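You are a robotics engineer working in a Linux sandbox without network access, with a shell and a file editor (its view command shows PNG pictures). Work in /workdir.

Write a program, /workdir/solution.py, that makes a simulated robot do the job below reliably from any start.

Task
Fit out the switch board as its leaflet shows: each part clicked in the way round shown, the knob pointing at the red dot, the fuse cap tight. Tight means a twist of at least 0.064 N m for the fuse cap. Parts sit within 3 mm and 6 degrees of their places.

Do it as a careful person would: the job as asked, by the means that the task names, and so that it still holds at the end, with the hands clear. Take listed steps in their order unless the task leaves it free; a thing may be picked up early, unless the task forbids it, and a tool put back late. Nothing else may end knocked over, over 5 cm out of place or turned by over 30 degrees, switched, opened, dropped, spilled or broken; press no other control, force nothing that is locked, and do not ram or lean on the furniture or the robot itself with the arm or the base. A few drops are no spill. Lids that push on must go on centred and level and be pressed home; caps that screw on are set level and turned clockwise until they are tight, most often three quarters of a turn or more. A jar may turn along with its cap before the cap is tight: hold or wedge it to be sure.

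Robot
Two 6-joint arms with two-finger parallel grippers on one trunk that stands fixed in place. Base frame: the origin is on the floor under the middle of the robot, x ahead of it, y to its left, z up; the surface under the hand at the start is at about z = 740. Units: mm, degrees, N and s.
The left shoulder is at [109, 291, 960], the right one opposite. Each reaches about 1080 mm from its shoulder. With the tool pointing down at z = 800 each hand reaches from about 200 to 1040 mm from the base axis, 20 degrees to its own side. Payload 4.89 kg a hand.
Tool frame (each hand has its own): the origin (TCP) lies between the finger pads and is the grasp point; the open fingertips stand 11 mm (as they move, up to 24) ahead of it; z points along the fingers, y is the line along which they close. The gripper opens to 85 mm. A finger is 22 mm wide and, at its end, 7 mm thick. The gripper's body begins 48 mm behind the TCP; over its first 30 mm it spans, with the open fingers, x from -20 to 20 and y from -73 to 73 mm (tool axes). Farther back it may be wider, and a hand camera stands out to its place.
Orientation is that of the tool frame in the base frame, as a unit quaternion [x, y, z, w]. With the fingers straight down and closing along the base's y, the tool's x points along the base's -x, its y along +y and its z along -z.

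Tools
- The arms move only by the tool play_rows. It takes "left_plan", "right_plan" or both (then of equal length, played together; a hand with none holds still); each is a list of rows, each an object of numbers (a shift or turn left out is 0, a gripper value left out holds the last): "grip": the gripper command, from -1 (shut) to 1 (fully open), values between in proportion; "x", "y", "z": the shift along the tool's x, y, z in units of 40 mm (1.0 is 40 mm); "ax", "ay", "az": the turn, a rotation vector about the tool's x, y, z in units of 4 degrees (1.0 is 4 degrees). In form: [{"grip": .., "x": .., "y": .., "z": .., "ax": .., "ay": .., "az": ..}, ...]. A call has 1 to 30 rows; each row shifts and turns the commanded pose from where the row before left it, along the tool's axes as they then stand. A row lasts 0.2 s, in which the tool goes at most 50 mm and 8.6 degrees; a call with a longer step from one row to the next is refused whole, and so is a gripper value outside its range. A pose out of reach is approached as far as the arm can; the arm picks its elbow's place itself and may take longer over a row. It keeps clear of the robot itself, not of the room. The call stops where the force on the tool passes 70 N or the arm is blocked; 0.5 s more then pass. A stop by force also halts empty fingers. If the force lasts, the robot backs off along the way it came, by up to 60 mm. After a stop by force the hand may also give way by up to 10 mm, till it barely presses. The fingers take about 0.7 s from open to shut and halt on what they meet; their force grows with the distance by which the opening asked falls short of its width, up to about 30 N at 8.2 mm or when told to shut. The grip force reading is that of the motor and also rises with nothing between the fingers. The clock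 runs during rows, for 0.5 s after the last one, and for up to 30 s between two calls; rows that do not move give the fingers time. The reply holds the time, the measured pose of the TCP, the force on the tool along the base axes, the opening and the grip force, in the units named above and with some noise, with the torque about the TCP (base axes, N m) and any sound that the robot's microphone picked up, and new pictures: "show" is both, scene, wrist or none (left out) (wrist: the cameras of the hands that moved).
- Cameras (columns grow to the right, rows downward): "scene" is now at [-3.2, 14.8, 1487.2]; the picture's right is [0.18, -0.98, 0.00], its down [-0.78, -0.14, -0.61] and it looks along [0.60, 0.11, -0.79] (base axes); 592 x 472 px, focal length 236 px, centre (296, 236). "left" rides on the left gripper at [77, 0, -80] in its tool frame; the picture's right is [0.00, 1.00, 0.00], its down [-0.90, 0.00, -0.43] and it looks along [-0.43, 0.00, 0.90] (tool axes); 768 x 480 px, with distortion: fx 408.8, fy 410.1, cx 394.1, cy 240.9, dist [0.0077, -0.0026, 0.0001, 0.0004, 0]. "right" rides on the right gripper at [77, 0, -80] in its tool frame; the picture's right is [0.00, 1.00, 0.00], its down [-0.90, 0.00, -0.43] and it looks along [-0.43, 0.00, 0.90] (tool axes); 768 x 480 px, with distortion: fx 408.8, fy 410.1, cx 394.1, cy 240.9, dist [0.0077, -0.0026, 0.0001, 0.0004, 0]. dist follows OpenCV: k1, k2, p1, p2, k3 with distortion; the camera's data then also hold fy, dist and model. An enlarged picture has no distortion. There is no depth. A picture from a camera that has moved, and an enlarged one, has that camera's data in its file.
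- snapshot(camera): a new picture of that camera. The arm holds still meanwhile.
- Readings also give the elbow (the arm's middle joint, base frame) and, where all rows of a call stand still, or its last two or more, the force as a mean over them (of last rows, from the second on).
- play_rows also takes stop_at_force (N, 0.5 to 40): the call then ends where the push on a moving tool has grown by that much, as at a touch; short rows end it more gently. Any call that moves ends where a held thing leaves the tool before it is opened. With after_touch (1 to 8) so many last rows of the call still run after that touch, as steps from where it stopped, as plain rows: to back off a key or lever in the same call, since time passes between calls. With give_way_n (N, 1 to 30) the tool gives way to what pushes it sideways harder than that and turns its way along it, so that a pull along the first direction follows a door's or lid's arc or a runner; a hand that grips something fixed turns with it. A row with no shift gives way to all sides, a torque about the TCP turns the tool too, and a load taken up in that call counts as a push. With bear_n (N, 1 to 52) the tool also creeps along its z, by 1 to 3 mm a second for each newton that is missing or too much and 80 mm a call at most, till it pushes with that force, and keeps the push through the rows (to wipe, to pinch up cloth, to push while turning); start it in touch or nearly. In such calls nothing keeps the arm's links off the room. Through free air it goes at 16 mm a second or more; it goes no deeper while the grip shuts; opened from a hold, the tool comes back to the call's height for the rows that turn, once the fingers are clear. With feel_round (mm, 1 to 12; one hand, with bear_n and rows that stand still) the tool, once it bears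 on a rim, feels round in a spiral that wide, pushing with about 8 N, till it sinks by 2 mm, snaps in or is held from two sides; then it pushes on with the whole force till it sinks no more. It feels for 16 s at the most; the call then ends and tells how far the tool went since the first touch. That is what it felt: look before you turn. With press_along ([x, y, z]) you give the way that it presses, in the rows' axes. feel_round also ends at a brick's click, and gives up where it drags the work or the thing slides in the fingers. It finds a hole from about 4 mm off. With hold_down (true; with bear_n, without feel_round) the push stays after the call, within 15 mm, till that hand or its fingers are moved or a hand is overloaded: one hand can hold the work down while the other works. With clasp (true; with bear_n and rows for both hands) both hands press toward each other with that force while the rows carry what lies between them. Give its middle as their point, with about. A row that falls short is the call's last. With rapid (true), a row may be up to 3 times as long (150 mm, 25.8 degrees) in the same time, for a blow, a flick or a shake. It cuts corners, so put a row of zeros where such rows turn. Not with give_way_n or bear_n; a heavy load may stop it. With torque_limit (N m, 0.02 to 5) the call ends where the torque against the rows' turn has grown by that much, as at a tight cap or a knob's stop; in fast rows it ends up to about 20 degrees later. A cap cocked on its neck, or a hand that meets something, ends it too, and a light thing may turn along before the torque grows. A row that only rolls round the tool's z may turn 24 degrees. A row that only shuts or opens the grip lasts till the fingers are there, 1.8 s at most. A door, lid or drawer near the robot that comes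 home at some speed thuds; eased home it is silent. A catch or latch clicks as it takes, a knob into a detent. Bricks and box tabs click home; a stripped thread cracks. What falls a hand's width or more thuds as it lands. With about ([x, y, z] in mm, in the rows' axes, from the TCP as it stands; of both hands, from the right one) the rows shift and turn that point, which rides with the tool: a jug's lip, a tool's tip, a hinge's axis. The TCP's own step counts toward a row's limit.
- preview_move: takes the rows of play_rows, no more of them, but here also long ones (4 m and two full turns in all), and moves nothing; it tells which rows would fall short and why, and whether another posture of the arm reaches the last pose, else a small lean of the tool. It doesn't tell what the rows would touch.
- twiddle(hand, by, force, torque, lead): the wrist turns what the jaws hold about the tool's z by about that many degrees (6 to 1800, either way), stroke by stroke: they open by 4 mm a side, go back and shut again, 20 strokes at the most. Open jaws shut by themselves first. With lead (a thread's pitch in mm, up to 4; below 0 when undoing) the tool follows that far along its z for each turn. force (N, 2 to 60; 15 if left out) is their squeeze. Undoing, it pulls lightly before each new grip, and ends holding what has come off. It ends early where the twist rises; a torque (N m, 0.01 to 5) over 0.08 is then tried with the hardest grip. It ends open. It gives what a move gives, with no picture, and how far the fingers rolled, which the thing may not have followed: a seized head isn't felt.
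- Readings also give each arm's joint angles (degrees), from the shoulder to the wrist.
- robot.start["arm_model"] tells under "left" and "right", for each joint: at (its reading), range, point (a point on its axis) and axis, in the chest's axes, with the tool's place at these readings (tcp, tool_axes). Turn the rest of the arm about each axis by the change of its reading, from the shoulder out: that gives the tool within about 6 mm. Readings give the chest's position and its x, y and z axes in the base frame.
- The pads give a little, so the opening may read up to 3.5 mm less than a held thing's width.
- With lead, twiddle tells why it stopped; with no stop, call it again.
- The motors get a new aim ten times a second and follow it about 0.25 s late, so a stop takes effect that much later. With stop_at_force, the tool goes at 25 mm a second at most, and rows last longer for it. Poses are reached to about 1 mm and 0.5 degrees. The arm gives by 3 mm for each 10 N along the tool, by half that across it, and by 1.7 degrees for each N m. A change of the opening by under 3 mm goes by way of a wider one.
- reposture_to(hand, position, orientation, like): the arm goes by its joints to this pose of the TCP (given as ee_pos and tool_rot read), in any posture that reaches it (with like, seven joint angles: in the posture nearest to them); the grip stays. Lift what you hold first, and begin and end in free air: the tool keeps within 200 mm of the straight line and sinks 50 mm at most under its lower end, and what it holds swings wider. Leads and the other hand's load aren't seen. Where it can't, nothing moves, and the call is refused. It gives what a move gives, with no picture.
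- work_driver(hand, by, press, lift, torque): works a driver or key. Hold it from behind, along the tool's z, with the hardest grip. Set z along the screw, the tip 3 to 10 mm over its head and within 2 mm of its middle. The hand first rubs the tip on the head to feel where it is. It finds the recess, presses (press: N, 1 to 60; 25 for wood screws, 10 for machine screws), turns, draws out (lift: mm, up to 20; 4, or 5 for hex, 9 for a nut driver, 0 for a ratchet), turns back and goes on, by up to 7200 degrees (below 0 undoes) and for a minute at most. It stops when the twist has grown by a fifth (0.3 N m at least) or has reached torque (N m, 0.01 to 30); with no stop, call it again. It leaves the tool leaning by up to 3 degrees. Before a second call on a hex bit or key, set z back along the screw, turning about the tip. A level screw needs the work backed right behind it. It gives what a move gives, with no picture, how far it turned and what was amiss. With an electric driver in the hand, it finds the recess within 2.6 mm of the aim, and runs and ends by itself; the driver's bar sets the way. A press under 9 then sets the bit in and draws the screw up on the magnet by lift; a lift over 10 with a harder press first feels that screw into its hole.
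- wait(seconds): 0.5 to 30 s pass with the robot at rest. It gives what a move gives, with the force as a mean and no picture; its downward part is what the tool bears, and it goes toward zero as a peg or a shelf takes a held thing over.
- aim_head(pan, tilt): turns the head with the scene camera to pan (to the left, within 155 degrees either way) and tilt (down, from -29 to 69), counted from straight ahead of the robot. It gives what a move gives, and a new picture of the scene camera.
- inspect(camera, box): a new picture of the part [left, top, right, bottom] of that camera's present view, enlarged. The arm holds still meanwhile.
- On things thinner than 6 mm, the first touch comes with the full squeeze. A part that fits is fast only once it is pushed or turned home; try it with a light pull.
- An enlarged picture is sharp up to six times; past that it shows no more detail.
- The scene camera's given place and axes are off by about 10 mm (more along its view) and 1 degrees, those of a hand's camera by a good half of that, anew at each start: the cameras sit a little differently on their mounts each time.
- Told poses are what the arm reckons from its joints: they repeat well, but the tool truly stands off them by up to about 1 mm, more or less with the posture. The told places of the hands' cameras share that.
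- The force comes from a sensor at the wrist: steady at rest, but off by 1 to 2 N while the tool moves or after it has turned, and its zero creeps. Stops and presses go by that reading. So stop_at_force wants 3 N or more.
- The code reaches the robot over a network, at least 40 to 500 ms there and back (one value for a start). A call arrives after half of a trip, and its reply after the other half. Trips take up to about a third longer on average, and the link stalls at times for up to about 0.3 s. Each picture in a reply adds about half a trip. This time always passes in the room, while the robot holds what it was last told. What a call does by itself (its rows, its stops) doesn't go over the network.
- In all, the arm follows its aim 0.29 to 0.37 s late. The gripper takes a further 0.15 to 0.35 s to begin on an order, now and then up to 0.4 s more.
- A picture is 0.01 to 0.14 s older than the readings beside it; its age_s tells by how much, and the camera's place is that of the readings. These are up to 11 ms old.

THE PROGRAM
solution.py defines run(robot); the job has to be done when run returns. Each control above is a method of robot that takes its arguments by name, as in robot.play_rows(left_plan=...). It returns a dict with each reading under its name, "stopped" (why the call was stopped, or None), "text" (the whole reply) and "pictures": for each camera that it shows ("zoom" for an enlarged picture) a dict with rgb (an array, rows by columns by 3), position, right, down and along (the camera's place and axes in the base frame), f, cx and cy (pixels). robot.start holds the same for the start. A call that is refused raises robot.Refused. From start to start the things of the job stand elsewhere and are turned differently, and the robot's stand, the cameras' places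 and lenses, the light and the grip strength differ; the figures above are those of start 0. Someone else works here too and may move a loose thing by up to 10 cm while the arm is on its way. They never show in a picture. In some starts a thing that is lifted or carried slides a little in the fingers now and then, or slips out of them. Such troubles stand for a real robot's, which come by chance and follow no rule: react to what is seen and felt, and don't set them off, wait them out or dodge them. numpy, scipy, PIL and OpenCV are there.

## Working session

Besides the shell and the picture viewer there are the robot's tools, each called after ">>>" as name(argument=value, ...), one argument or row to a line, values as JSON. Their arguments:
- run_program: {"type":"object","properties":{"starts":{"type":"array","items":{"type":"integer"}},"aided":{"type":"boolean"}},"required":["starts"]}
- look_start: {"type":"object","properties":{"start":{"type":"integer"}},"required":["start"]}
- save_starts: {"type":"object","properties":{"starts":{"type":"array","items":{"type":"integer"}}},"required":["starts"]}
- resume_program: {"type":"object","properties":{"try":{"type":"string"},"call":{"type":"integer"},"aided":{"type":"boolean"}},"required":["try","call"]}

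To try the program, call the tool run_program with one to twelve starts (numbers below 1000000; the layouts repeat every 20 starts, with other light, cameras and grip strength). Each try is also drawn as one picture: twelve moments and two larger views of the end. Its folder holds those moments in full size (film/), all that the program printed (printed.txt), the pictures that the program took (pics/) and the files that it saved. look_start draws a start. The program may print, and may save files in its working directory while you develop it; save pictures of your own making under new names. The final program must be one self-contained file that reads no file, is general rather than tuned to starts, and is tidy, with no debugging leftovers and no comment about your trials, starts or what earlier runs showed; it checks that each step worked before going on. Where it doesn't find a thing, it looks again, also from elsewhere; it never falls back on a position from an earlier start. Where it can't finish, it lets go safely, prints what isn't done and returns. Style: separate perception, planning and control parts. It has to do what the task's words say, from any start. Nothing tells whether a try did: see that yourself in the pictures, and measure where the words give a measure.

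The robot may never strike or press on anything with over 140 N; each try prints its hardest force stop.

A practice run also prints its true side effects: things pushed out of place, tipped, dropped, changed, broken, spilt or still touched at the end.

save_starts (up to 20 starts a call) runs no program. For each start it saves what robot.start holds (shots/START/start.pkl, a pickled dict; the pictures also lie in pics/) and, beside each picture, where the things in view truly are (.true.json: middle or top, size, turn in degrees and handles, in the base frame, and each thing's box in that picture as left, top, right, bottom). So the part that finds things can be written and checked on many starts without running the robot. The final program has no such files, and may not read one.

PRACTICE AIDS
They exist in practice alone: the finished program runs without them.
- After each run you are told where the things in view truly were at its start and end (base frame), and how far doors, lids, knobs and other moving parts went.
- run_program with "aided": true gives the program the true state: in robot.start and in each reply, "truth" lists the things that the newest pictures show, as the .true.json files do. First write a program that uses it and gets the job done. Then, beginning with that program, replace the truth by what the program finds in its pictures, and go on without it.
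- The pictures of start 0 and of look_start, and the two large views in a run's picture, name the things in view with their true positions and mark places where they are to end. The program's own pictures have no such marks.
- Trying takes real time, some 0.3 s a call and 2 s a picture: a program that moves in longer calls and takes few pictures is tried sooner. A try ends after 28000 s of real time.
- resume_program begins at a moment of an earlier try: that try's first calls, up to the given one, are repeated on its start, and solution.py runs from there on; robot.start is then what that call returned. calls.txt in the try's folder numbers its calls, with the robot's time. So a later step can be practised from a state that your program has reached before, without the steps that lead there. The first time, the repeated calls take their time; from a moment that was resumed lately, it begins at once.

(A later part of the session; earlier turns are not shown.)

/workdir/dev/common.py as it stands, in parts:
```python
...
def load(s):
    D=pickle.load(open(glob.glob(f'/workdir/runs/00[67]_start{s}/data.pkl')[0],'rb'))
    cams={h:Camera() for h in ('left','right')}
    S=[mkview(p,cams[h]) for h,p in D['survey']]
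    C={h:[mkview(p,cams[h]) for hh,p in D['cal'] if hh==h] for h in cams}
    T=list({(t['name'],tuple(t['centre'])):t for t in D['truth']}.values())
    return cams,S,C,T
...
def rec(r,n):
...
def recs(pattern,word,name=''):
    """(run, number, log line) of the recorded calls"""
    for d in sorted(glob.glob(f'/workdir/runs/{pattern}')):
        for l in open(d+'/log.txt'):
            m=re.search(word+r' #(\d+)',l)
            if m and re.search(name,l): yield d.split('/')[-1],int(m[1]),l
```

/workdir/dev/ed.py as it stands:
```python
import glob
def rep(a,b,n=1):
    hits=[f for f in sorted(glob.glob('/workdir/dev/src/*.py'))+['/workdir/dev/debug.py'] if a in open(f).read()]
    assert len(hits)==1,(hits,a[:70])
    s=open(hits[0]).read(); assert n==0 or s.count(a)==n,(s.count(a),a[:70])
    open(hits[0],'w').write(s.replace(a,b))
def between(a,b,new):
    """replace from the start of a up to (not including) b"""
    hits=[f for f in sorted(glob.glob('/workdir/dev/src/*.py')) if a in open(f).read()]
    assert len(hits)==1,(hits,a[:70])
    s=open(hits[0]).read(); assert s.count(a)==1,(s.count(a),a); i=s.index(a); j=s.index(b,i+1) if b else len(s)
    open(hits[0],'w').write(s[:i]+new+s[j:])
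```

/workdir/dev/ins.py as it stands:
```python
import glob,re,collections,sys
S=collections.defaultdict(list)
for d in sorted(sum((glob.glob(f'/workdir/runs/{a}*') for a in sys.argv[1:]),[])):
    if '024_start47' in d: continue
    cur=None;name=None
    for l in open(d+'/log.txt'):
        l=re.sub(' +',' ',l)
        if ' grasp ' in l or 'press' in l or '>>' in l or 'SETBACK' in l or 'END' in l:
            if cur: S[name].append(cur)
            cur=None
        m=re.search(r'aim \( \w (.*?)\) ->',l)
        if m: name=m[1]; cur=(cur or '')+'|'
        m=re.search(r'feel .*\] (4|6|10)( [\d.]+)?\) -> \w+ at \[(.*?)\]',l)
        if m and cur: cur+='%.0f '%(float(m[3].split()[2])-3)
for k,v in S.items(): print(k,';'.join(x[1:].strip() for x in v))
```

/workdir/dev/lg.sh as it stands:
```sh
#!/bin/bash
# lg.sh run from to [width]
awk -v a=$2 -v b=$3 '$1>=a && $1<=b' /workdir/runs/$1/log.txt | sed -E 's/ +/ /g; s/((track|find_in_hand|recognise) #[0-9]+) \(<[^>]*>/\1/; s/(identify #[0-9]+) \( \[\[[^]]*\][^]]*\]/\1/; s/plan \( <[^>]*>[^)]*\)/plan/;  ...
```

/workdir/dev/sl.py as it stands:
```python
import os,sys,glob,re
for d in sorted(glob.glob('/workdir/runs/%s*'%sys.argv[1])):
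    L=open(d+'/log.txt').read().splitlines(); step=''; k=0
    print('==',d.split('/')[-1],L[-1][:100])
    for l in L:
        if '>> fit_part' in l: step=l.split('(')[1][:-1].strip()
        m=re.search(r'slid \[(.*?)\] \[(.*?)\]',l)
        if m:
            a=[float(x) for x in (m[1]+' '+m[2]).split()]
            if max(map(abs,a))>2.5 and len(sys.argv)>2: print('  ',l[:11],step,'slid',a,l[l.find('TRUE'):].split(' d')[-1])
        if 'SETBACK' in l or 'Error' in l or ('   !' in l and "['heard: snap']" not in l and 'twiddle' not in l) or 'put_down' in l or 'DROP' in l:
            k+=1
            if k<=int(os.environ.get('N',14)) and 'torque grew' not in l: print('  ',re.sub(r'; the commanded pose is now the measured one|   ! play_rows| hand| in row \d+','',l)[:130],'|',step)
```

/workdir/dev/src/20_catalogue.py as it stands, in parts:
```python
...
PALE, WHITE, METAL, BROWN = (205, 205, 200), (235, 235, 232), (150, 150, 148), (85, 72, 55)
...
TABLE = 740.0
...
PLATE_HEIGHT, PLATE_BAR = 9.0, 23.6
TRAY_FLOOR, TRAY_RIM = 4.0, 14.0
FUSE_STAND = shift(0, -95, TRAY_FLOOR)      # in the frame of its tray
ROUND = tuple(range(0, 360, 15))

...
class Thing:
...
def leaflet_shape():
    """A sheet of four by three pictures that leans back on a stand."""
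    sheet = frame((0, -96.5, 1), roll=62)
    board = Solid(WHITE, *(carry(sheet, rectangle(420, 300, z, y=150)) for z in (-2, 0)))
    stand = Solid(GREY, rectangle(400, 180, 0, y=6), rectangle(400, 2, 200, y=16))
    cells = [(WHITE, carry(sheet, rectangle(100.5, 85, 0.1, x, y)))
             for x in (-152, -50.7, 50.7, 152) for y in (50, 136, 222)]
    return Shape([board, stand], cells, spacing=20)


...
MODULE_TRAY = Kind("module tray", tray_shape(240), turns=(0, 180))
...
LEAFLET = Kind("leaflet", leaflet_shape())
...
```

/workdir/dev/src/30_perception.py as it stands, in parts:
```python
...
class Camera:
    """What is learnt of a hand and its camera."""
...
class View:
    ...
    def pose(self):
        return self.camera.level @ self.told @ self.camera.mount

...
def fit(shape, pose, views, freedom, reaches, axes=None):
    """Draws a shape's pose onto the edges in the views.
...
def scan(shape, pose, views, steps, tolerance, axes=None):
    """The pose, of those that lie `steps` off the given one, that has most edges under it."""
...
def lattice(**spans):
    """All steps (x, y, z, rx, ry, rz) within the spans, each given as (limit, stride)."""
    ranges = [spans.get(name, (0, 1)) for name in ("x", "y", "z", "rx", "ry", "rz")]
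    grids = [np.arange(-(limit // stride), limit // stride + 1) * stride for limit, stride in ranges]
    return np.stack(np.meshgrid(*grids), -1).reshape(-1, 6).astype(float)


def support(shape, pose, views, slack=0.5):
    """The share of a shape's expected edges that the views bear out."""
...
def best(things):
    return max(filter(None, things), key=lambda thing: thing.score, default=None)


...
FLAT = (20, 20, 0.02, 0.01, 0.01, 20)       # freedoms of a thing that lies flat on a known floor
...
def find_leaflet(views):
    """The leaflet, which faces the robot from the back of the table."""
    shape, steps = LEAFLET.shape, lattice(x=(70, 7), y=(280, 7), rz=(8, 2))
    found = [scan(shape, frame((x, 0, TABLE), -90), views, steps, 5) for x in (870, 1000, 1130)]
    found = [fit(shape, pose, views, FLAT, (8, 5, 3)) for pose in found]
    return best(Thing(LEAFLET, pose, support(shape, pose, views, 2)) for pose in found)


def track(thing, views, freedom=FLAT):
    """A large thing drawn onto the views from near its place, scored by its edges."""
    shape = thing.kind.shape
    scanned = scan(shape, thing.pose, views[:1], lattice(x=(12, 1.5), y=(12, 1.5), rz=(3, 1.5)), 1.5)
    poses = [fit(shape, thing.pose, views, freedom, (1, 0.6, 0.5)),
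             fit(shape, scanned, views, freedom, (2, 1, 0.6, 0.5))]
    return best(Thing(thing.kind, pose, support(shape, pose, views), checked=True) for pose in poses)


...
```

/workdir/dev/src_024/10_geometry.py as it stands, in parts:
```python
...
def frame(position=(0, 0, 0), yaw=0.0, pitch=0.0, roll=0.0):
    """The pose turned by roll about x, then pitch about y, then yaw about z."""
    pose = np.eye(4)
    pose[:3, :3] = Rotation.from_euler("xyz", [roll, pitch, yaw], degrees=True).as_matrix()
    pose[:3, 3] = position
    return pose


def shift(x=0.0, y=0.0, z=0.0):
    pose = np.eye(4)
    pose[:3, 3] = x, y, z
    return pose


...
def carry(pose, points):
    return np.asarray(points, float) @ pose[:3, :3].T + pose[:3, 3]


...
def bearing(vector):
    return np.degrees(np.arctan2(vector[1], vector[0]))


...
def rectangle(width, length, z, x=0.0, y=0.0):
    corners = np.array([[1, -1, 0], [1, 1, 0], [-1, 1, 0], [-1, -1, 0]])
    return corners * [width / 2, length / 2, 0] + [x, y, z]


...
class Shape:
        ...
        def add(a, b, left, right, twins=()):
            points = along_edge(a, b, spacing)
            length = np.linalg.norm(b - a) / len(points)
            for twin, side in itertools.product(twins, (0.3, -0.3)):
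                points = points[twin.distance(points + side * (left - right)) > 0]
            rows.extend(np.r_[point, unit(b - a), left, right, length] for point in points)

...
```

>>> run_program(
  starts=[46,49,50,52,53,55,57,58],
  aided=true,
)

```text
start 46: the program ran to its end; ended at 611 s after 322 calls; force stops 0; side effects: none; picture: runs/028_start46/film.png
truly, at the start (base frame, mm): mounting panel middle [640.0, 63.0, 768.0], turned -88.0 degrees; white fuse middle [530.0, -215.0, 760.0], turned -96.0 degrees; light switch middle [518.0, 424.0, 762.0], turned -177.0 degrees; light switch middle [540.0, 313.0, 762.0], turned -90.0 degrees; light switch middle [624.0, 367.0, 762.0], turned -90.0 degrees; light switch middle [624.0, 260.0, 762.0], turned -90.0 degrees; fan regulator middle [710.0, 385.0, 764.0], turned -90.0 degrees; fuse holder middle [635.0, 413.0, 763.0], turned -106.0 degrees; indicator lamp middle [432.0, 255.0, 757.0], turned -40.0 degrees; power switch middle [624.0, 313.0, 762.0], turned -90.0 degrees; socket module middle [710.0, 295.0, 760.0], turned -90.0 degrees; blank module middle [660.0, 519.0, 756.0], turned 50.0 degrees; fuse cap middle [494.0, -318.0, 753.0], turned 82.0 degrees; face plate middle [644.0, -197.0, 757.0], turned -98.0 degrees; regulator knob middle [515.0, -136.0, 751.0], turned 27.0 degrees; white parts tray middle [628.0, 340.0, 747.0], turned -90.0 degrees
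truly, at the end (base frame, mm): mounting panel middle [640.0, 63.0, 768.0], turned -88.0 degrees; light switch middle [675.0, 53.0, 793.0], turned -88.0 degrees; light switch middle [674.0, 98.0, 793.0], turned -88.0 degrees; light switch middle [675.0, 76.0, 793.0], turned -88.0 degrees; light switch middle [673.0, 121.0, 793.0], turned -88.0 degrees; fan regulator middle [676.0, 20.0, 795.0], turned -88.0 degrees; fuse holder middle [603.0, 118.0, 794.0], turned -88.0 degrees; indicator lamp middle [604.0, 96.0, 792.0], turned -88.0 degrees; power switch middle [605.0, 73.0, 793.0], turned -88.0 degrees; socket module middle [605.0, 40.0, 791.0], turned -88.0 degrees; blank module middle [607.0, 6.0, 791.0], turned 92.0 degrees; fuse cap middle [603.0, 118.0, 816.0], turned -108.0 degrees; face plate middle [640.0, 63.0, 801.0], turned -88.0 degrees; regulator knob middle [676.0, 20.0, 815.0], turned -88.0 degrees; green duster middle [548.0, 604.0, 753.0], its own corners [[502.0, 544.0, 746.0], [515.0, 552.0, 753.0], [489.0, 569.0, 747.0], [545.0, 537.0, 753.0]], 29% lying open; yellow cloth middle [568.0, -502.0, 759.0], its own corners [[665.0, -576.0, 741.0], [621.0, -481.0, 741.0], [455.0, -411.0, 741.0], [594.0, -498.0, 787.0]], 27% lying open

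start 49: the program ran to its end; ended at 888 s after 396 calls; force stops 0; side effects: none; picture: runs/028_start49/film.png
truly, at the start (base frame, mm): mounting panel middle [634.0, -88.0, 768.0], turned -89.0 degrees; white fuse middle [502.0, -397.0, 760.0], turned -97.0 degrees; light switch middle [362.0, 195.0, 758.0], turned 134.0 degrees; light switch middle [428.0, 139.0, 758.0], turned 29.0 degrees; light switch middle [624.0, 217.0, 762.0], turned -90.0 degrees; light switch middle [600.0, 120.0, 762.0], turned 103.0 degrees; fan regulator middle [710.0, 235.0, 764.0], turned -90.0 degrees; fuse holder middle [427.0, 0.0, 759.0], turned -104.0 degrees; indicator lamp middle [662.0, 149.0, 761.0], turned 12.0 degrees; power switch middle [590.0, 169.0, 762.0], turned 110.0 degrees; socket module middle [860.0, 282.0, 756.0], turned -4.0 degrees; blank module middle [679.0, 386.0, 756.0], turned 41.0 degrees; fuse cap middle [479.0, -492.0, 753.0], turned 173.0 degrees; face plate middle [636.0, -413.0, 760.0], turned -97.0 degrees; regulator knob middle [421.0, -207.0, 747.0], turned 6.0 degrees; white parts tray middle [596.0, -408.0, 749.0], turned -97.0 degrees
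truly, at the end (base frame, mm): mounting panel middle [682.0, -139.0, 768.0], turned -90.0 degrees; light switch middle [717.0, -128.0, 793.0], turned -91.0 degrees; light switch middle [718.0, -105.0, 793.0], turned -90.0 degrees; light switch middle [718.0, -83.0, 793.0], turned -90.0 degrees; light switch middle [718.0, -150.0, 793.0], turned -90.0 degrees; fan regulator middle [717.0, -184.0, 795.0], turned -90.0 degrees; fuse holder middle [647.0, -82.0, 794.0], turned -90.0 degrees; indicator lamp middle [648.0, -105.0, 792.0], turned 90.0 degrees; power switch middle [648.0, -127.0, 793.0], turned -90.0 degrees; socket module middle [647.0, -161.0, 791.0], turned -90.0 degrees; blank module middle [648.0, -195.0, 791.0], turned 90.0 degrees; fuse cap middle [647.0, -82.0, 816.0], turned -7.0 degrees; face plate middle [682.0, -139.0, 801.0], turned -90.0 degrees; regulator knob middle [717.0, -184.0, 815.0], turned -91.0 degrees; yellow cloth middle [568.0, -652.0, 759.0], its own corners [[665.0, -726.0, 741.0], [621.0, -631.0, 741.0], [455.0, -561.0, 741.0], [594.0, -648.0, 787.0]], 27% lying open; green duster middle [548.0, 454.0, 753.0], its own corners [[502.0, 394.0, 746.0], [515.0, 402.0, 753.0], [489.0, 419.0, 747.0], [545.0, 387.0, 753.0]], 29% lying open

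start 50: the program ran to its end; ended at 783 s after 321 calls; force stops 0; side effects: none; picture: runs/028_start50/film.png
truly, at the start (base frame, mm): mounting panel middle [778.0, 73.0, 768.0], turned -91.0 degrees; white fuse middle [685.0, -228.0, 760.0], turned -90.0 degrees; light switch middle [677.0, 421.0, 762.0], turned -168.0 degrees; light switch middle [687.0, 345.0, 762.0], turned 10.0 degrees; light switch middle [774.0, 367.0, 762.0], turned -90.0 degrees; light switch middle [774.0, 260.0, 762.0], turned -90.0 degrees; fan regulator middle [954.0, 387.0, 760.0], turned -117.0 degrees; fuse holder middle [711.0, 280.0, 763.0], turned -41.0 degrees; indicator lamp middle [514.0, 236.0, 757.0], turned -12.0 degrees; power switch middle [774.0, 313.0, 762.0], turned -90.0 degrees; socket module middle [862.0, 405.0, 760.0], turned 81.0 degrees; blank module middle [800.0, 434.0, 760.0], turned 75.0 degrees; fuse cap middle [506.0, -253.0, 749.0], turned 127.0 degrees; face plate middle [820.0, -228.0, 760.0], turned -90.0 degrees; regulator knob middle [536.0, -79.0, 747.0], turned 153.0 degrees; white parts tray middle [778.0, 340.0, 747.0], turned -90.0 degrees
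truly, at the end (base frame, mm): mounting panel middle [778.0, 72.0, 768.0], turned -91.0 degrees; light switch middle [813.0, 61.0, 793.0], turned -91.0 degrees; light switch middle [813.0, 106.0, 793.0], turned -90.0 degrees; light switch middle [812.0, 83.0, 793.0], turned -91.0 degrees; light switch middle [814.0, 128.0, 793.0], turned -91.0 degrees; fan regulator middle [812.0, 27.0, 795.0], turned -90.0 degrees; fuse holder middle [743.0, 129.0, 794.0], turned -91.0 degrees; indicator lamp middle [743.0, 107.0, 792.0], turned -91.0 degrees; power switch middle [743.0, 84.0, 793.0], turned -91.0 degrees; socket module middle [742.0, 50.0, 791.0], turned -90.0 degrees; blank module middle [742.0, 17.0, 791.0], turned 89.0 degrees; face plate middle [778.0, 72.0, 801.0], turned -91.0 degrees; regulator knob middle [812.0, 27.0, 815.0], turned -91.0 degrees; green duster middle [698.0, 604.0, 753.0], its own corners [[652.0, 544.0, 746.0], [665.0, 552.0, 753.0], [639.0, 569.0, 747.0], [695.0, 537.0, 753.0]], 29% lying open; yellow cloth middle [718.0, -502.0, 759.0], its own corners [[815.0, -576.0, 741.0], [771.0, -481.0, 741.0], [605.0, -411.0, 741.0], [744.0, -498.0, 787.0]], 27% lying open

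start 52: the program ran to its end; ended at 727 s after 327 calls; force stops 0; side effects: none; picture: runs/028_start52/film.png
truly, at the start (base frame, mm): mounting panel middle [714.0, 56.0, 768.0], turned -94.0 degrees; white fuse middle [583.0, -225.0, 760.0], turned -90.0 degrees; light switch middle [625.0, 491.0, 758.0], turned 86.0 degrees; light switch middle [563.0, 325.0, 762.0], turned 35.0 degrees; light switch middle [674.0, 367.0, 762.0], turned -90.0 degrees; light switch middle [674.0, 260.0, 762.0], turned -90.0 degrees; fan regulator middle [757.0, 485.0, 760.0], turned -12.0 degrees; fuse holder middle [558.0, 94.0, 759.0], turned -143.0 degrees; indicator lamp middle [693.0, 421.0, 761.0], turned -151.0 degrees; power switch middle [674.0, 313.0, 762.0], turned -90.0 degrees; socket module middle [787.0, 318.0, 760.0], turned 8.0 degrees; blank module middle [435.0, 226.0, 756.0], turned 155.0 degrees; fuse cap middle [446.0, -317.0, 749.0], turned -23.0 degrees; face plate middle [788.0, -274.0, 760.0], turned 91.0 degrees; regulator knob middle [587.0, -186.0, 751.0], turned 56.0 degrees; white parts tray middle [678.0, 340.0, 747.0], turned -90.0 degrees
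truly, at the end (base frame, mm): mounting panel middle [714.0, 55.0, 768.0], turned -94.0 degrees; light switch middle [748.0, 42.0, 793.0], turned -94.0 degrees; light switch middle [751.0, 87.0, 793.0], turned -94.0 degrees; light switch middle [750.0, 64.0, 793.0], turned -94.0 degrees; light switch middle [753.0, 109.0, 793.0], turned -94.0 degrees; fan regulator middle [746.0, 8.0, 795.0], turned -94.0 degrees; fuse holder middle [682.0, 114.0, 794.0], turned -94.0 degrees; indicator lamp middle [681.0, 91.0, 792.0], turned -94.0 degrees; power switch middle [680.0, 69.0, 793.0], turned -94.0 degrees; socket module middle [677.0, 35.0, 791.0], turned -94.0 degrees; blank module middle [675.0, 1.0, 791.0], turned 86.0 degrees; fuse cap middle [682.0, 114.0, 816.0], turned 162.0 degrees; face plate middle [714.0, 55.0, 801.0], turned 86.0 degrees; regulator knob middle [746.0, 8.0, 815.0], turned -93.0 degrees; green duster middle [598.0, 604.0, 753.0], its own corners [[552.0, 544.0, 746.0], [565.0, 552.0, 753.0], [539.0, 569.0, 747.0], [595.0, 537.0, 753.0]], 29% lying open; yellow cloth middle [618.0, -502.0, 759.0], its own corners [[715.0, -576.0, 741.0], [671.0, -481.0, 741.0], [505.0, -411.0, 741.0], [644.0, -498.0, 787.0]], 27% lying open

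start 53: the program ran to its end; ended at 667 s after 330 calls; force stops 0; side effects: none; picture: runs/028_start53/film.png
truly, at the start (base frame, mm): mounting panel middle [622.0, 55.0, 768.0], turned -91.0 degrees; white fuse middle [529.0, -236.0, 760.0], turned -92.0 degrees; light switch middle [410.0, 371.0, 758.0], turned 85.0 degrees; light switch middle [569.0, 317.0, 762.0], turned 28.0 degrees; light switch middle [646.0, 359.0, 762.0], turned -106.0 degrees; light switch middle [602.0, 248.0, 762.0], turned -83.0 degrees; fan regulator middle [386.0, 305.0, 760.0], turned -168.0 degrees; fuse holder middle [742.0, 306.0, 763.0], turned 50.0 degrees; indicator lamp middle [466.0, 167.0, 757.0], turned 102.0 degrees; power switch middle [624.0, 313.0, 762.0], turned -90.0 degrees; socket module middle [481.0, 493.0, 756.0], turned 78.0 degrees; blank module middle [688.0, 289.0, 760.0], turned -10.0 degrees; fuse cap middle [549.0, -313.0, 753.0], turned -76.0 degrees; face plate middle [724.0, -311.0, 760.0], turned -99.0 degrees; regulator knob middle [530.0, -193.0, 751.0], turned -54.0 degrees; white parts tray middle [628.0, 340.0, 747.0], turned -90.0 degrees
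truly, at the end (base frame, mm): mounting panel middle [622.0, 55.0, 768.0], turned -91.0 degrees; light switch middle [657.0, 43.0, 793.0], turned -91.0 degrees; light switch middle [658.0, 88.0, 793.0], turned -91.0 degrees; light switch middle [657.0, 65.0, 793.0], turned -91.0 degrees; light switch middle [658.0, 110.0, 793.0], turned -91.0 degrees; fan regulator middle [656.0, 9.0, 795.0], turned -91.0 degrees; fuse holder middle [588.0, 112.0, 794.0], turned -91.0 degrees; indicator lamp middle [588.0, 89.0, 792.0], turned 89.0 degrees; power switch middle [587.0, 67.0, 793.0], turned -91.0 degrees; socket module middle [586.0, 33.0, 791.0], turned -91.0 degrees; blank module middle [586.0, -1.0, 791.0], turned -92.0 degrees; fuse cap middle [588.0, 112.0, 816.0], turned 108.0 degrees; face plate middle [622.0, 55.0, 801.0], turned -91.0 degrees; regulator knob middle [656.0, 9.0, 815.0], turned -91.0 degrees; green duster middle [548.0, 604.0, 753.0], its own corners [[502.0, 544.0, 746.0], [515.0, 552.0, 753.0], [489.0, 569.0, 747.0], [545.0, 537.0, 753.0]], 29% lying open; yellow cloth middle [568.0, -502.0, 759.0], its own corners [[665.0, -576.0, 741.0], [621.0, -481.0, 741.0], [455.0, -411.0, 741.0], [594.0, -498.0, 787.0]], 27% lying open

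start 55: the program ran to its end; ended at 673 s after 327 calls; force stops 0; side effects: none; picture: runs/028_start55/film.png
truly, at the start (base frame, mm): mounting panel middle [631.0, 62.0, 768.0], turned -161.0 degrees; white fuse middle [683.0, -225.0, 760.0], turned -90.0 degrees; light switch middle [604.0, 458.0, 758.0], turned -152.0 degrees; light switch middle [591.0, 258.0, 758.0], turned -145.0 degrees; light switch middle [774.0, 367.0, 762.0], turned -90.0 degrees; light switch middle [774.0, 260.0, 762.0], turned -90.0 degrees; fan regulator middle [854.0, 86.0, 760.0], turned -95.0 degrees; fuse holder middle [794.0, 494.0, 759.0], turned 129.0 degrees; indicator lamp middle [849.0, 366.0, 761.0], turned 107.0 degrees; power switch middle [795.0, 307.0, 762.0], turned 86.0 degrees; socket module middle [859.0, -50.0, 756.0], turned 113.0 degrees; blank module middle [818.0, 176.0, 756.0], turned -172.0 degrees; fuse cap middle [572.0, -338.0, 749.0], turned -166.0 degrees; face plate middle [818.0, -225.0, 760.0], turned -90.0 degrees; regulator knob middle [567.0, -120.0, 747.0], turned 155.0 degrees; white parts tray middle [778.0, -225.0, 749.0], turned -90.0 degrees
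truly, at the end (base frame, mm): mounting panel middle [631.0, 62.0, 768.0], turned -161.0 degrees; light switch middle [632.0, 25.0, 793.0], turned -161.0 degrees; light switch middle [696.0, 48.0, 793.0], turned -161.0 degrees; light switch middle [654.0, 33.0, 793.0], turned -161.0 degrees; light switch middle [675.0, 40.0, 793.0], turned -161.0 degrees; fan regulator middle [600.0, 14.0, 795.0], turned -160.0 degrees; fuse holder middle [673.0, 114.0, 794.0], turned -161.0 degrees; indicator lamp middle [652.0, 106.0, 792.0], turned 19.0 degrees; power switch middle [631.0, 99.0, 793.0], turned -161.0 degrees; socket module middle [599.0, 88.0, 791.0], turned -161.0 degrees; blank module middle [567.0, 76.0, 791.0], turned -161.0 degrees; face plate middle [631.0, 62.0, 801.0], turned 20.0 degrees; regulator knob middle [600.0, 14.0, 815.0], turned -161.0 degrees; green duster middle [698.0, 604.0, 753.0], its own corners [[652.0, 544.0, 746.0], [665.0, 552.0, 753.0], [639.0, 569.0, 747.0], [695.0, 537.0, 753.0]], 29% lying open; yellow cloth middle [718.0, -502.0, 759.0], its own corners [[815.0, -576.0, 741.0], [771.0, -481.0, 741.0], [605.0, -411.0, 741.0], [744.0, -498.0, 787.0]], 27% lying open

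start 57: the program ran to its end; ended at 665 s after 265 calls; force stops 4, the hardest at 70 N; side effects: none; picture: runs/028_start57/film.png
truly, at the start (base frame, mm): mounting panel middle [756.0, 107.0, 768.0], turned -84.0 degrees; white fuse middle [633.0, -175.0, 760.0], turned -90.0 degrees; light switch middle [470.0, 487.0, 758.0], turned -36.0 degrees; light switch middle [487.0, 344.0, 758.0], turned 82.0 degrees; light switch middle [724.0, 417.0, 762.0], turned -90.0 degrees; light switch middle [742.0, 307.0, 762.0], turned -148.0 degrees; fan regulator middle [987.0, 372.0, 760.0], turned -72.0 degrees; fuse holder middle [820.0, 448.0, 763.0], turned 64.0 degrees; indicator lamp middle [673.0, 552.0, 757.0], turned 140.0 degrees; power switch middle [724.0, 363.0, 762.0], turned -90.0 degrees; socket module middle [832.0, 323.0, 760.0], turned 5.0 degrees; blank module middle [626.0, 363.0, 760.0], turned -179.0 degrees; fuse cap middle [545.0, -93.0, 749.0], turned -68.0 degrees; face plate middle [787.0, -227.0, 760.0], turned 15.0 degrees; regulator knob middle [477.0, -61.0, 747.0], turned 9.0 degrees; white parts tray middle [728.0, -175.0, 749.0], turned -90.0 degrees
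truly, at the end (base frame, mm): mounting panel middle [756.0, 107.0, 768.0], turned -84.0 degrees; light switch middle [792.0, 100.0, 793.0], turned -83.0 degrees; light switch middle [790.0, 122.0, 793.0], turned -84.0 degrees; light switch middle [787.0, 145.0, 793.0], turned -84.0 degrees; light switch middle [785.0, 167.0, 793.0], turned -84.0 degrees; fan regulator middle [1001.0, 427.0, 760.0], turned -98.0 degrees; fuse holder middle [820.0, 448.0, 763.0], turned 64.0 degrees; indicator lamp middle [673.0, 552.0, 757.0], turned 140.0 degrees; power switch middle [724.0, 363.0, 762.0], turned -90.0 degrees; socket module middle [832.0, 323.0, 760.0], turned 5.0 degrees; blank module middle [626.0, 363.0, 760.0], turned -179.0 degrees; face plate middle [784.0, -226.0, 760.0], turned 15.0 degrees; regulator knob middle [477.0, -61.0, 747.0], turned 9.0 degrees; green duster middle [648.0, 654.0, 753.0], its own corners [[602.0, 594.0, 746.0], [615.0, 602.0, 753.0], [589.0, 619.0, 747.0], [645.0, 587.0, 753.0]], 29% lying open; yellow cloth middle [668.0, -452.0, 759.0], its own corners [[765.0, -526.0, 741.0], [721.0, -431.0, 741.0], [555.0, -361.0, 741.0], [694.0, -448.0, 787.0]], 27% lying open
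Stopped because the left arm was stopped in row 9 (left hand): the force on the tool passed its limit at 70 N (the readings are from after the stop); the commanded pose is now the measured one. Not fitted: fan regulator, indicator lamp, fuse holder, power switch, blank module, socket module, face plate, fuse, fuse cap, regulator knob.

start 58: the program ran to its end; ended at 646 s after 334 calls; force stops 0; side effects: none; picture: runs/028_start58/film.png
truly, at the start (base frame, mm): mounting panel middle [628.0, 60.0, 768.0], turned -90.0 degrees; white fuse middle [533.0, -225.0, 760.0], turned -90.0 degrees; light switch middle [369.0, 388.0, 758.0], turned -153.0 degrees; light switch middle [381.0, 329.0, 758.0], turned -110.0 degrees; light switch middle [624.0, 367.0, 762.0], turned -90.0 degrees; light switch middle [598.0, 250.0, 762.0], turned 96.0 degrees; fan regulator middle [732.0, 382.0, 764.0], turned -23.0 degrees; fuse holder middle [764.0, 28.0, 759.0], turned -177.0 degrees; indicator lamp middle [531.0, 286.0, 761.0], turned -1.0 degrees; power switch middle [624.0, 313.0, 762.0], turned -90.0 degrees; socket module middle [482.0, 174.0, 756.0], turned 4.0 degrees; blank module middle [653.0, 493.0, 756.0], turned 14.0 degrees; fuse cap middle [325.0, -285.0, 749.0], turned -110.0 degrees; face plate middle [668.0, -225.0, 760.0], turned -90.0 degrees; regulator knob middle [549.0, -126.0, 751.0], turned -61.0 degrees; white parts tray middle [628.0, -225.0, 749.0], turned -90.0 degrees
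truly, at the end (base frame, mm): mounting panel middle [628.0, 60.0, 768.0], turned -90.0 degrees; light switch middle [663.0, 49.0, 793.0], turned -90.0 degrees; light switch middle [663.0, 71.0, 793.0], turned -90.0 degrees; light switch middle [663.0, 94.0, 793.0], turned -90.0 degrees; light switch middle [663.0, 116.0, 793.0], turned -90.0 degrees; fan regulator middle [663.0, 15.0, 795.0], turned -90.0 degrees; fuse holder middle [593.0, 116.0, 794.0], turned -90.0 degrees; indicator lamp middle [593.0, 94.0, 792.0], turned -90.0 degrees; power switch middle [593.0, 71.0, 793.0], turned -90.0 degrees; socket module middle [593.0, 37.0, 791.0], turned -90.0 degrees; blank module middle [593.0, 4.0, 791.0], turned -90.0 degrees; fuse cap middle [593.0, 116.0, 816.0], turned 70.0 degrees; face plate middle [628.0, 60.0, 801.0], turned -90.0 degrees; regulator knob middle [663.0, 15.0, 815.0], turned -89.0 degrees; green duster middle [548.0, 604.0, 753.0], its own corners [[502.0, 544.0, 746.0], [515.0, 552.0, 753.0], [489.0, 569.0, 747.0], [545.0, 537.0, 753.0]], 29% lying open; yellow cloth middle [568.0, -502.0, 759.0], its own corners [[665.0, -576.0, 741.0], [621.0, -481.0, 741.0], [455.0, -411.0, 741.0], [594.0, -498.0, 787.0]], 27% lying open
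```

```bash
cd /workdir; N=14 python3 dev/sl.py 028; python3 dev/ins.py 028; grep -n "fit_part.*regul" runs/028_start57/log.txt | head -1; grep find_trays runs/028_start57/log.txt | cut -c1-700; dev/lg.sh 028_start57 120 200 220 | head -50
```

```text
== 028_start46  322  611.0 END 14 12 0 cpu 61
== 028_start49  396  887.6 END 14 12 0 cpu 81
     60  153.2 SETBACK the mounting panel is not where it was seen | light switch
     60  153.2 >> put_down ( R [[ 438.  -109.4  778.6] y-90.0 t0.5]) | light switch
== 028_start50  321  782.5 END 14 12 0 cpu 62
== 028_start52  327  726.5 END 14 12 0 cpu 73
== 028_start53  330  666.9 END 14 12 0 cpu 64
    181  352.9 SETBACK the power switch is not where it was seen [624.3 312.3 762. ] | power switch
== 028_start55  327  672.5 END 14 12 0 cpu 72
== 028_start57  265  665.2 END 4 4 0 cpu 257
    126  267.1  ['stopped (left): the held thing left the tool'] | fan regulator
    127  269.3 SETBACK the left arm finds no way | fan regulator
    128  271.4  ['left out of reach, approached as far as the arm can: row 5 (row 5: joint 3 at its end (1 is at the shoulder); short | fan regulator
    156  321.7 SETBACK no fan regulator is to be found | fan regulator
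    183  429.6  ['stops so far: 1, the hardest at 70 N', 'stopped (left): the force on the tool passed its limit at 70 N (the reading | fan regulator
    183  429.6 SETBACK the left arm was stopped (left): the force on the tool passed its limit at 70 N (the readings are from after t | fan regulator
    184  432.4  ['stops so far: 1, the hardest at 70 N'] | fan regulator
    186  435.4  ['stops so far: 1, the hardest at 70 N'] | fan regulator
    188  438.1  ['stops so far: 1, the hardest at 70 N'] | fan regulator
    190  453.9  ['stops so far: 1, the hardest at 70 N'] | fan regulator
    192  457.0  ['stops so far: 1, the hardest at 70 N'] | fan regulator
    194  460.3  ['stops so far: 2, the hardest at 70 N', 'stopped (left): the force on the tool passed its limit at 70 N (the reading | fan regulator
    194  460.3 SETBACK the left arm was stopped (left): the force on the tool passed its limit at 70 N (the readings are from after t | fan regulator
    195  463.6  ['stops so far: 2, the hardest at 70 N'] | fan regulator
== 028_start58  334  645.8 END 14 12 0 cpu 67
    302  588.5 SETBACK the fingers shut to 0.0 mm on the regulator knob | regulator knob
light switch 6;14;14;7;6;6;13;6;6;13;14;13;6;15;6;10;6;7;7;13;6;6;7;6;6;14;5;8;6;13;13;15
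fan regulator 6;6;6;6;6;6;7
indicator lamp 19 6;20 20 |20 6;6;5;6;6;6
fuse holder 20 6;20 20 |20 20 |22 6;6;11;21 6;6;6
power switch 6;8;13;5;6;5;6
blank module 6;6;6;6;6;20 6;6
socket module 5;10;6;6;5;5;6
face plate 16;16;16;12;10;13;16
fuse 8;23;23;8;8;8;23
fuse cap -1;1;0;0;-0;0;-0
regulator knob 0;7;-0;1;-0;0;0
73: 124  261.4 >> fit_part ( fan regulator)
  51  100.7 find_trays #6 ( (v1 v2 v3 v4 v5 v6 v7 v8 v9 v10 v11 v12 v13 v14 v15 v16 v17 v18 v19 v20 v21 v22)) -> None (<mounting panel [756.4 106.7 740. ] y-83.5 t0.0 s0.94> <leaflet [991.6   8.5 740.1] y-89.6 t0.1 s0.66> <module tray [728.9 389.8 740. ] y90.0 t0.0 s0.77> <plate tray [ 729.  -175.5  740. ] y-89.9 t0.0 s0.79> <face plate [ 787.8 -227.8  755.9] y14.6 t1.4 s0.65>) cpu3.6
123 ! play_rows ['heard: snap']
123 feel (L [[793. 100.2 823.8] y-83.6 t0.0] 22.00) -> False at [ 0.1 -0.5 9.4] [-0.2 -0.4 0.1] F[-1.6, 1.6, 19.1] 
124 press ( L light switch) -> -1.57 
124 >> fit_part ( fan regulator)
124 plan -> (T(fan regulator s1 w45 o57 [[985.9 371. 777.7] y-72.4 t12.0] [[796.8 66.6 830.4] y-83.6 t0.0]) True) 
126 ! play_rows ['stopped in row 5 (left hand): the held thing left the tool']
127 SETBACK the left arm finds no way
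127 >> recover ( )
128 ! play_rows ['left hand out of reach, approached as far as the arm can: row 5 (row 5: joint 3 at its end (1 is at the shoulder); short by 25.0 mm and 3.0 degrees)']
134 find_parts #20 -> (<socket module [832.7 323.2 744. ] y4.4 t0.0 s0.83>) TRUE {('fan regulator', (1001.0, 415.0, 760.0), -112.0, 0)} cpu8.0
134 >> fit_part ( fan regulator)
156 find_parts #21 -> (<regulator knob [477.7 -62.4 740. ] y9.6 t0.0 s0.88> <indicator lamp [673.9 552.4 740. ] y-219.4 t0.0 s0.86> <fuse holder [820.8 448.5 744. ] y63.9 t0.0 s0.79> <socket module [832.9 323.1 744. ] y4
156 >> inspect ( <light switch [1088.8 268.8 740. ] y56.3 t0.0 s0.38> 0.30)
156 SETBACK no fan regulator is to be found
156 >> recover ( )
160 find_parts #22 -> () TRUE {('fan regulator', (1001.0, 415.0, 760.0), -112.0, 0)} cpu2.9
160 >> fit_part ( fan regulator)
182 find_parts #23 -> (<regulator knob [477.4 -62. 740. ] y8.3 t0.0 s0.86> <socket module [833. 323.2 744. ] y4.4 t0.0 s0.80> <indicator lamp [673.7 552.4 740. ] y-219.1 t0.0 s0.77> <power switch [724.8 363.3 744. ] y-90
182 >> inspect ( <blank module [1038.3 340.6 740. ] y-205.6 t0.0 s0.35> 0.30)
183 ! play_rows ['stops so far: 1, the hardest at 70 N', 'stopped in row 15 (left hand): the force on the tool passed its limit at 70 N (the readings are from after the stop); the commanded pose is now the me']
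183 SETBACK the left arm was stopped in row 15 (left hand): the force on the tool passed its limit at 70 N (the readings are from after the stop)
183 >> recover ( )
184 ! play_rows ['stops so far: 1, the hardest at 70 N']
186 ! play_rows ['stops so far: 1, the hardest at 70 N']
188 ! play_rows ['stops so far: 1, the hardest at 70 N']
189 find_parts #24 -> (<socket module [832.7 323.4 744. ] y4.5 t0.0 s0.95> <fuse holder [820.7 448.5 744. ] y63.7 t0.0 s0.78> <fan regulator [1002.1 415.4 740. ] y-112.7 t0.0 s0.30>) TRUE {('fan regulator', (1001.0, 415.
189 >> fit_part ( fan regulator)
189 >> inspect ( <fan regulator [1002.1 415.4 740. ] y-112.7 t0.0 s0.30> 0.42)
190 ! play_rows ['stops so far: 1, the hardest at 70 N']
192 ! play_rows ['stops so far: 1, the hardest at 70 N']
194 ! play_rows ['stops so far: 2, the hardest at 70 N', 'stopped in row 8 (left hand): the force on the tool passed its limit at 70 N (the readings are from after the stop); the commanded pose is now the mea']
194 SETBACK the left arm was stopped in row 8 (left hand): the force on the tool passed its limit at 70 N (the readings are from after the stop)
194 >> recover ( )
195 ! play_rows ['stops so far: 2, the hardest at 70 N']
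197 ! play_rows ['stops so far: 2, the hardest at 70 N']
199 ! play_rows ['stops so far: 2, the hardest at 70 N']
200 find_parts #25 -> (<socket module [832.6 323.5 744. ] y4.5 t0.0 s0.96> <fuse holder [820.6 448.5 744. ] y63.8 t0.0 s0.76> <fan regulator [1001.6 417.8 740. ] y-111.2 t0.0 s0.35>) TRUE {('fan regulator', (1001.0, 418.
200 >> fit_part ( fan regulator)
200 >> inspect ( <fan regulator [1001.6 417.8 740. ] y-111.2 t0.0 s0.35> 0.42)
```

View /workdir/runs/028_start57/film.png

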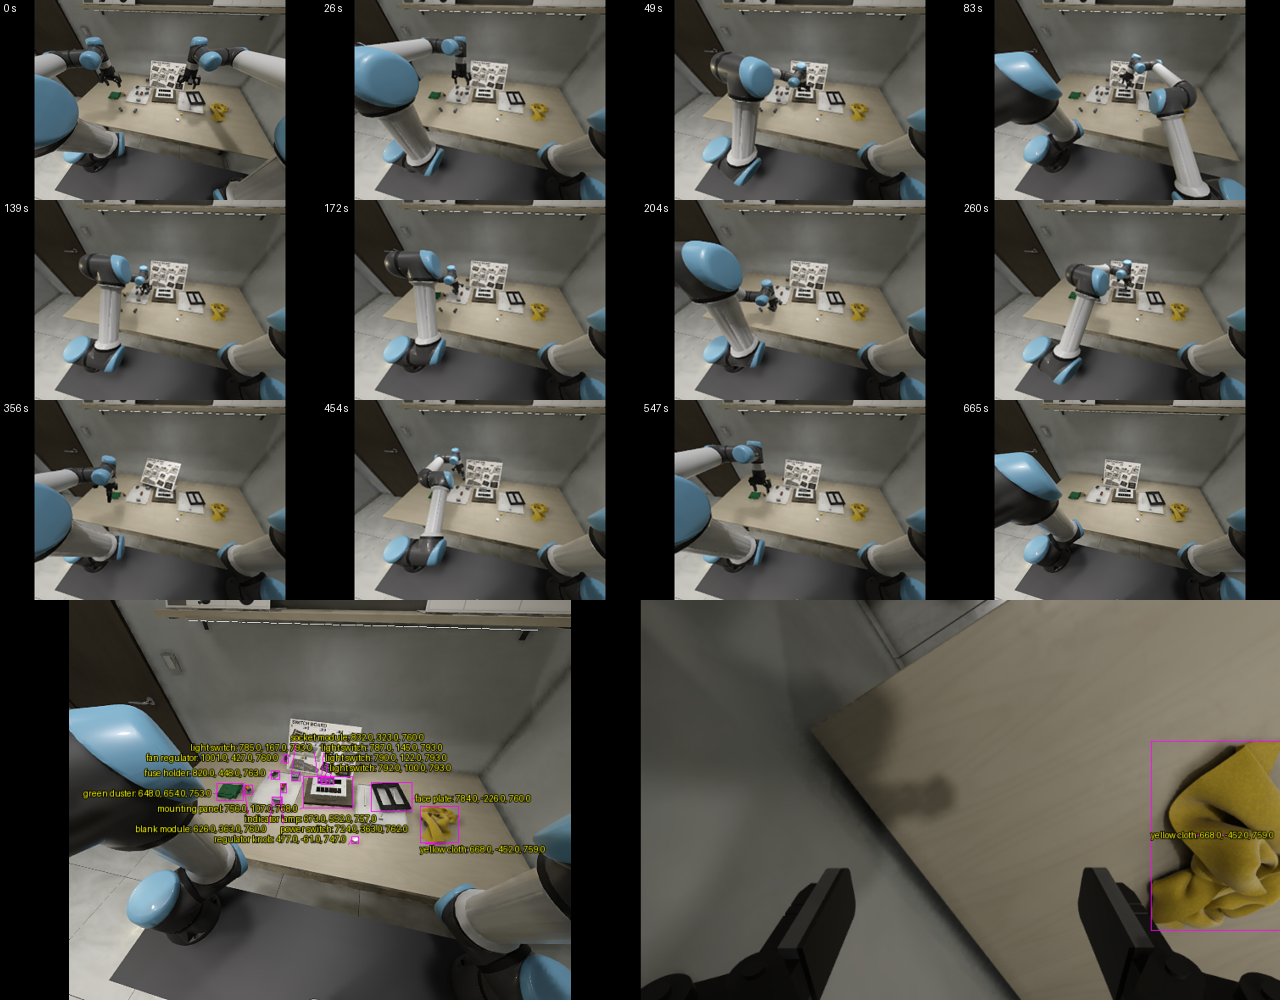

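```bash
cd /workdir; cat > dev/t25.py <<'P'
exec(open('/workdir/dev/common.py').read())
from multiprocessing import Pool
def f(a):
    r,n,l=a
    sc,views=rec(r,n)
    for v in views: v.covers=[]
    tr=[t for t in sc.trays if t.kind is MODULE_TRAY]
    exp=tr[0].pose[:2,3]+(260,-280) if tr else 0
    t=time.time(); L=find_leaflet(views); t=time.time()-t
    S=[support(LEAFLET.shape,fit(LEAFLET.shape,L.pose@shift(x=k*101.3),views,FLAT,(5,3)),views,2) for k in (-1,0,1)]
    raw=views[:10]
    for v in raw: v.camera=Camera()
    L0=find_leaflet(raw)
    return f'{r} old {sc.leaflet.pose[:2,3]-exp} new {L.pose[:2,3]-exp} {bearing(L.pose[:3,0]):.1f} {np.array(S)} raw {L0.pose[:2,3]-exp} {L0.score:.2f} t{t:.1f}'
with Pool(2) as p:
    for s in p.imap(f,list(recs(sys.argv[1],'find_trays'))): print(s)
P
python3 dev/t25.py '02[2348]*'
```

```text
022_start20 old [895.86  81.53] new [895.88  81.59] -92.1 [0.62 0.74 0.65] raw [898.94  76.24] 0.60 t4.2
022_start21 old [948.8  -22.61] new [948.84 -22.56] -86.2 [0.65 0.73 0.66] raw [945.67 -20.78] 0.65 t6.1
022_start23 old [955.75  12.5 ] new [955.96  12.56] -89.7 [0.69 0.77 0.69] raw [957.47   7.92] 0.72 t6.3
022_start27 old [985.37 -13.25] new [985.39 -13.25] -89.6 [0.8  0.7  0.59] raw [978.69 -22.44] 0.57 t6.3
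023_start24 old [989.82 -40.55] new [989.82 -40.58] -89.8 [0.72 0.81 0.71] raw [992.89 -44.33] 0.77 t7.3
023_start26 old [904.56  37.7 ] new [904.56  37.71] -89.7 [0.69 0.81 0.71] raw [904.17  35.84] 0.63 t4.7
023_start28 old [991.45  12.05] new [991.45  12.08] -89.7 [0.7  0.82 0.74] raw [993.43   9.77] 0.65 t6.1
023_start31 old [884.63 -16.58] new [884.65 -16.54] -89.0 [0.64 0.76 0.68] raw [883.86 -14.6 ] 0.62 t3.9
023_start34 old [992.03 -13.71] new [992.05 -13.74] -89.8 [0.69 0.8  0.71] raw [987.37 -15.87] 0.70 t6.6
023_start36 old [1055.04  -11.93] new [1055.07  -11.89] -89.3 [0.71 0.84 0.73] raw [1063.22   -8.44] 0.71 t6.7
023_start38 old [895.86  49.32] new [895.82  49.32] -89.7 [0.69 0.79 0.69] raw [898.54  41.92] 0.68 t5.4
023_start39 old [945.05  71.26] new [945.04  71.24] -91.2 [0.66 0.78 0.67] raw [943.86  69.21] 0.63 t6.1
024_start40 old [895.8   78.59] new [895.78  78.64] -91.9 [0.66 0.77 0.66] raw [891.    70.08] 0.64 t4.2
024_start41 old [948.77 -26.13] new [948.74 -26.12] -87.6 [0.63 0.73 0.67] raw [949.14 -28.65] 0.72 t5.9
024_start42 old [895.38  71.27] new [895.44  71.27] -89.6 [0.7  0.8  0.67] raw [890.43  69.31] 0.63 t5.0
024_start43 old [955.79  12.65] new [955.84  12.67] -89.8 [0.7  0.79 0.72] raw [956.75   5.48] 0.62 t6.1
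024_start45 old [948.81   7.28] new [948.85   7.28] -88.1 [0.68 0.79 0.71] raw [951.32   6.19] 0.61 t6.0
024_start47 old [992.65 -14.75] new [992.62 -14.66] -88.2 [0.59 0.55 0.49] raw [986.63  92.87] 0.69 t6.7
028_start46 old [904.52  36.98] new [904.47  37.  ] -89.7 [0.68 0.79 0.71] raw [911.09  25.24] 0.68 t5.1
028_start49 old [897.92  -0.24] new [897.91  -0.26] -92.0 [0.55 0.67 0.78] raw [ 890.6  -105.45] 0.74 t4.7
028_start50 old [1047.3    57.25] new [1042.99   56.79] -89.8 [0.72 0.83 0.74] raw [1041.54   63.79] 0.62 t7.0
028_start52 old [942.81  92.41] new [942.02  91.97] -91.8 [0.68 0.77 0.66] raw [940.2   91.85] 0.66 t7.0
028_start53 old [896.41  68.22] new [896.42  68.22] -86.5 [0.68 0.77 0.66] raw [898.36  64.54] 0.66 t5.0
028_start55 old [1047.31   10.85] new [1047.3    10.84] -89.0 [0.64 0.76 0.67] raw [1042.45    8.01] 0.64 t5.3
028_start57 old [991.64   8.47] new [991.59   8.4 ] -89.6 [0.76 0.66 0.56] raw [993.3   -1.55] 0.57 t6.9
028_start58 old [895.91  48.48] new [895.91  48.49] -90.0 [0.69 0.81 0.71] raw [898.86  43.29] 0.72 t5.1
```

```bash
cd /workdir; python3 - <<'P'
exec(open('dev/ed.py').read())
between('''    shape, steps = LEAFLET.shape, lattice(''','''def track(''','''    def fitted(pose):
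        pose = fit(shape, pose, views, FLAT, (8, 5, 3))
        return Thing(LEAFLET, pose, support(shape, pose, views, 2))

    shape, steps = LEAFLET.shape, lattice(x=(70, 7), y=(140, 7), rz=(8, 2))
    rough = best(fitted(scan(shape, frame((x, 0, TABLE), -90), views, steps, 5)) for x in (870, 1000, 1130))
    return best(fitted(rough.pose @ shift(x=count * PICTURE_PITCH)) for count in range(-3, 4))


''')
rep('''    cells = [(WHITE, carry(sheet, rectangle(100.5, 85, 0.1, x, y)))
             for x in (-152, -50.7, 50.7, 152) for y in (50, 136, 222)]''','''    cells = [(WHITE, carry(sheet, rectangle(100.5, 85, 0.1, column * PICTURE_PITCH, y)))
             for column in (-1.5, -0.5, 0.5, 1.5) for y in (50, 136, 222)]''')
rep("TRAY_FLOOR, TRAY_RIM = 4.0, 14.0\n","TRAY_FLOOR, TRAY_RIM = 4.0, 14.0\nPICTURE_PITCH = 101.3                       # across the leaflet\n")
import json,glob
for s in range(20):
    o=set()
    for f in glob.glob(f'/workdir/shots/{s}/pics/*.true.json'):
        J=json.load(open(f))
        for t in (J if isinstance(J,list) else J.get('things',J)):
            if 'leaflet' in t['name']: o.add((tuple(t['centre']),t['yaw'],t['tilt'],tuple(t['size'])))
    print(s,o)
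P
python3 dev/t25.py '02[248]*[79]'
```

```text
0 set()
1 set()
2 set()
3 set()
4 set()
5 set()
6 set()
7 set()
8 set()
9 set()
10 set()
11 {((882.0, -18.0, 873.0), -90.0, 0, (420.0, 193.0, 265.0))}
12 set()
13 set()
14 set()
15 set()
16 set()
17 set()
18 set()
19 set()
022_start27 old [985.37 -13.25] new [984.48  88.38] -89.5 [0.73 0.82 0.71] raw [983.25  79.92] 0.64 t3.9
024_start47 old [992.65 -14.75] new [989.07  87.92] -88.0 [0.58 0.6  0.54] raw [986.74  93.49] 0.69 t4.5
028_start49 old [897.92  -0.24] new [ 894.22 -101.65] -91.8 [0.68 0.8  0.73] raw [ 890.09 -105.72] 0.74 t3.1
028_start57 old [991.64   8.47] new [990.86 110.18] -89.8 [0.67 0.77 0.67] raw [995.25 101.15] 0.58 t4.3
```

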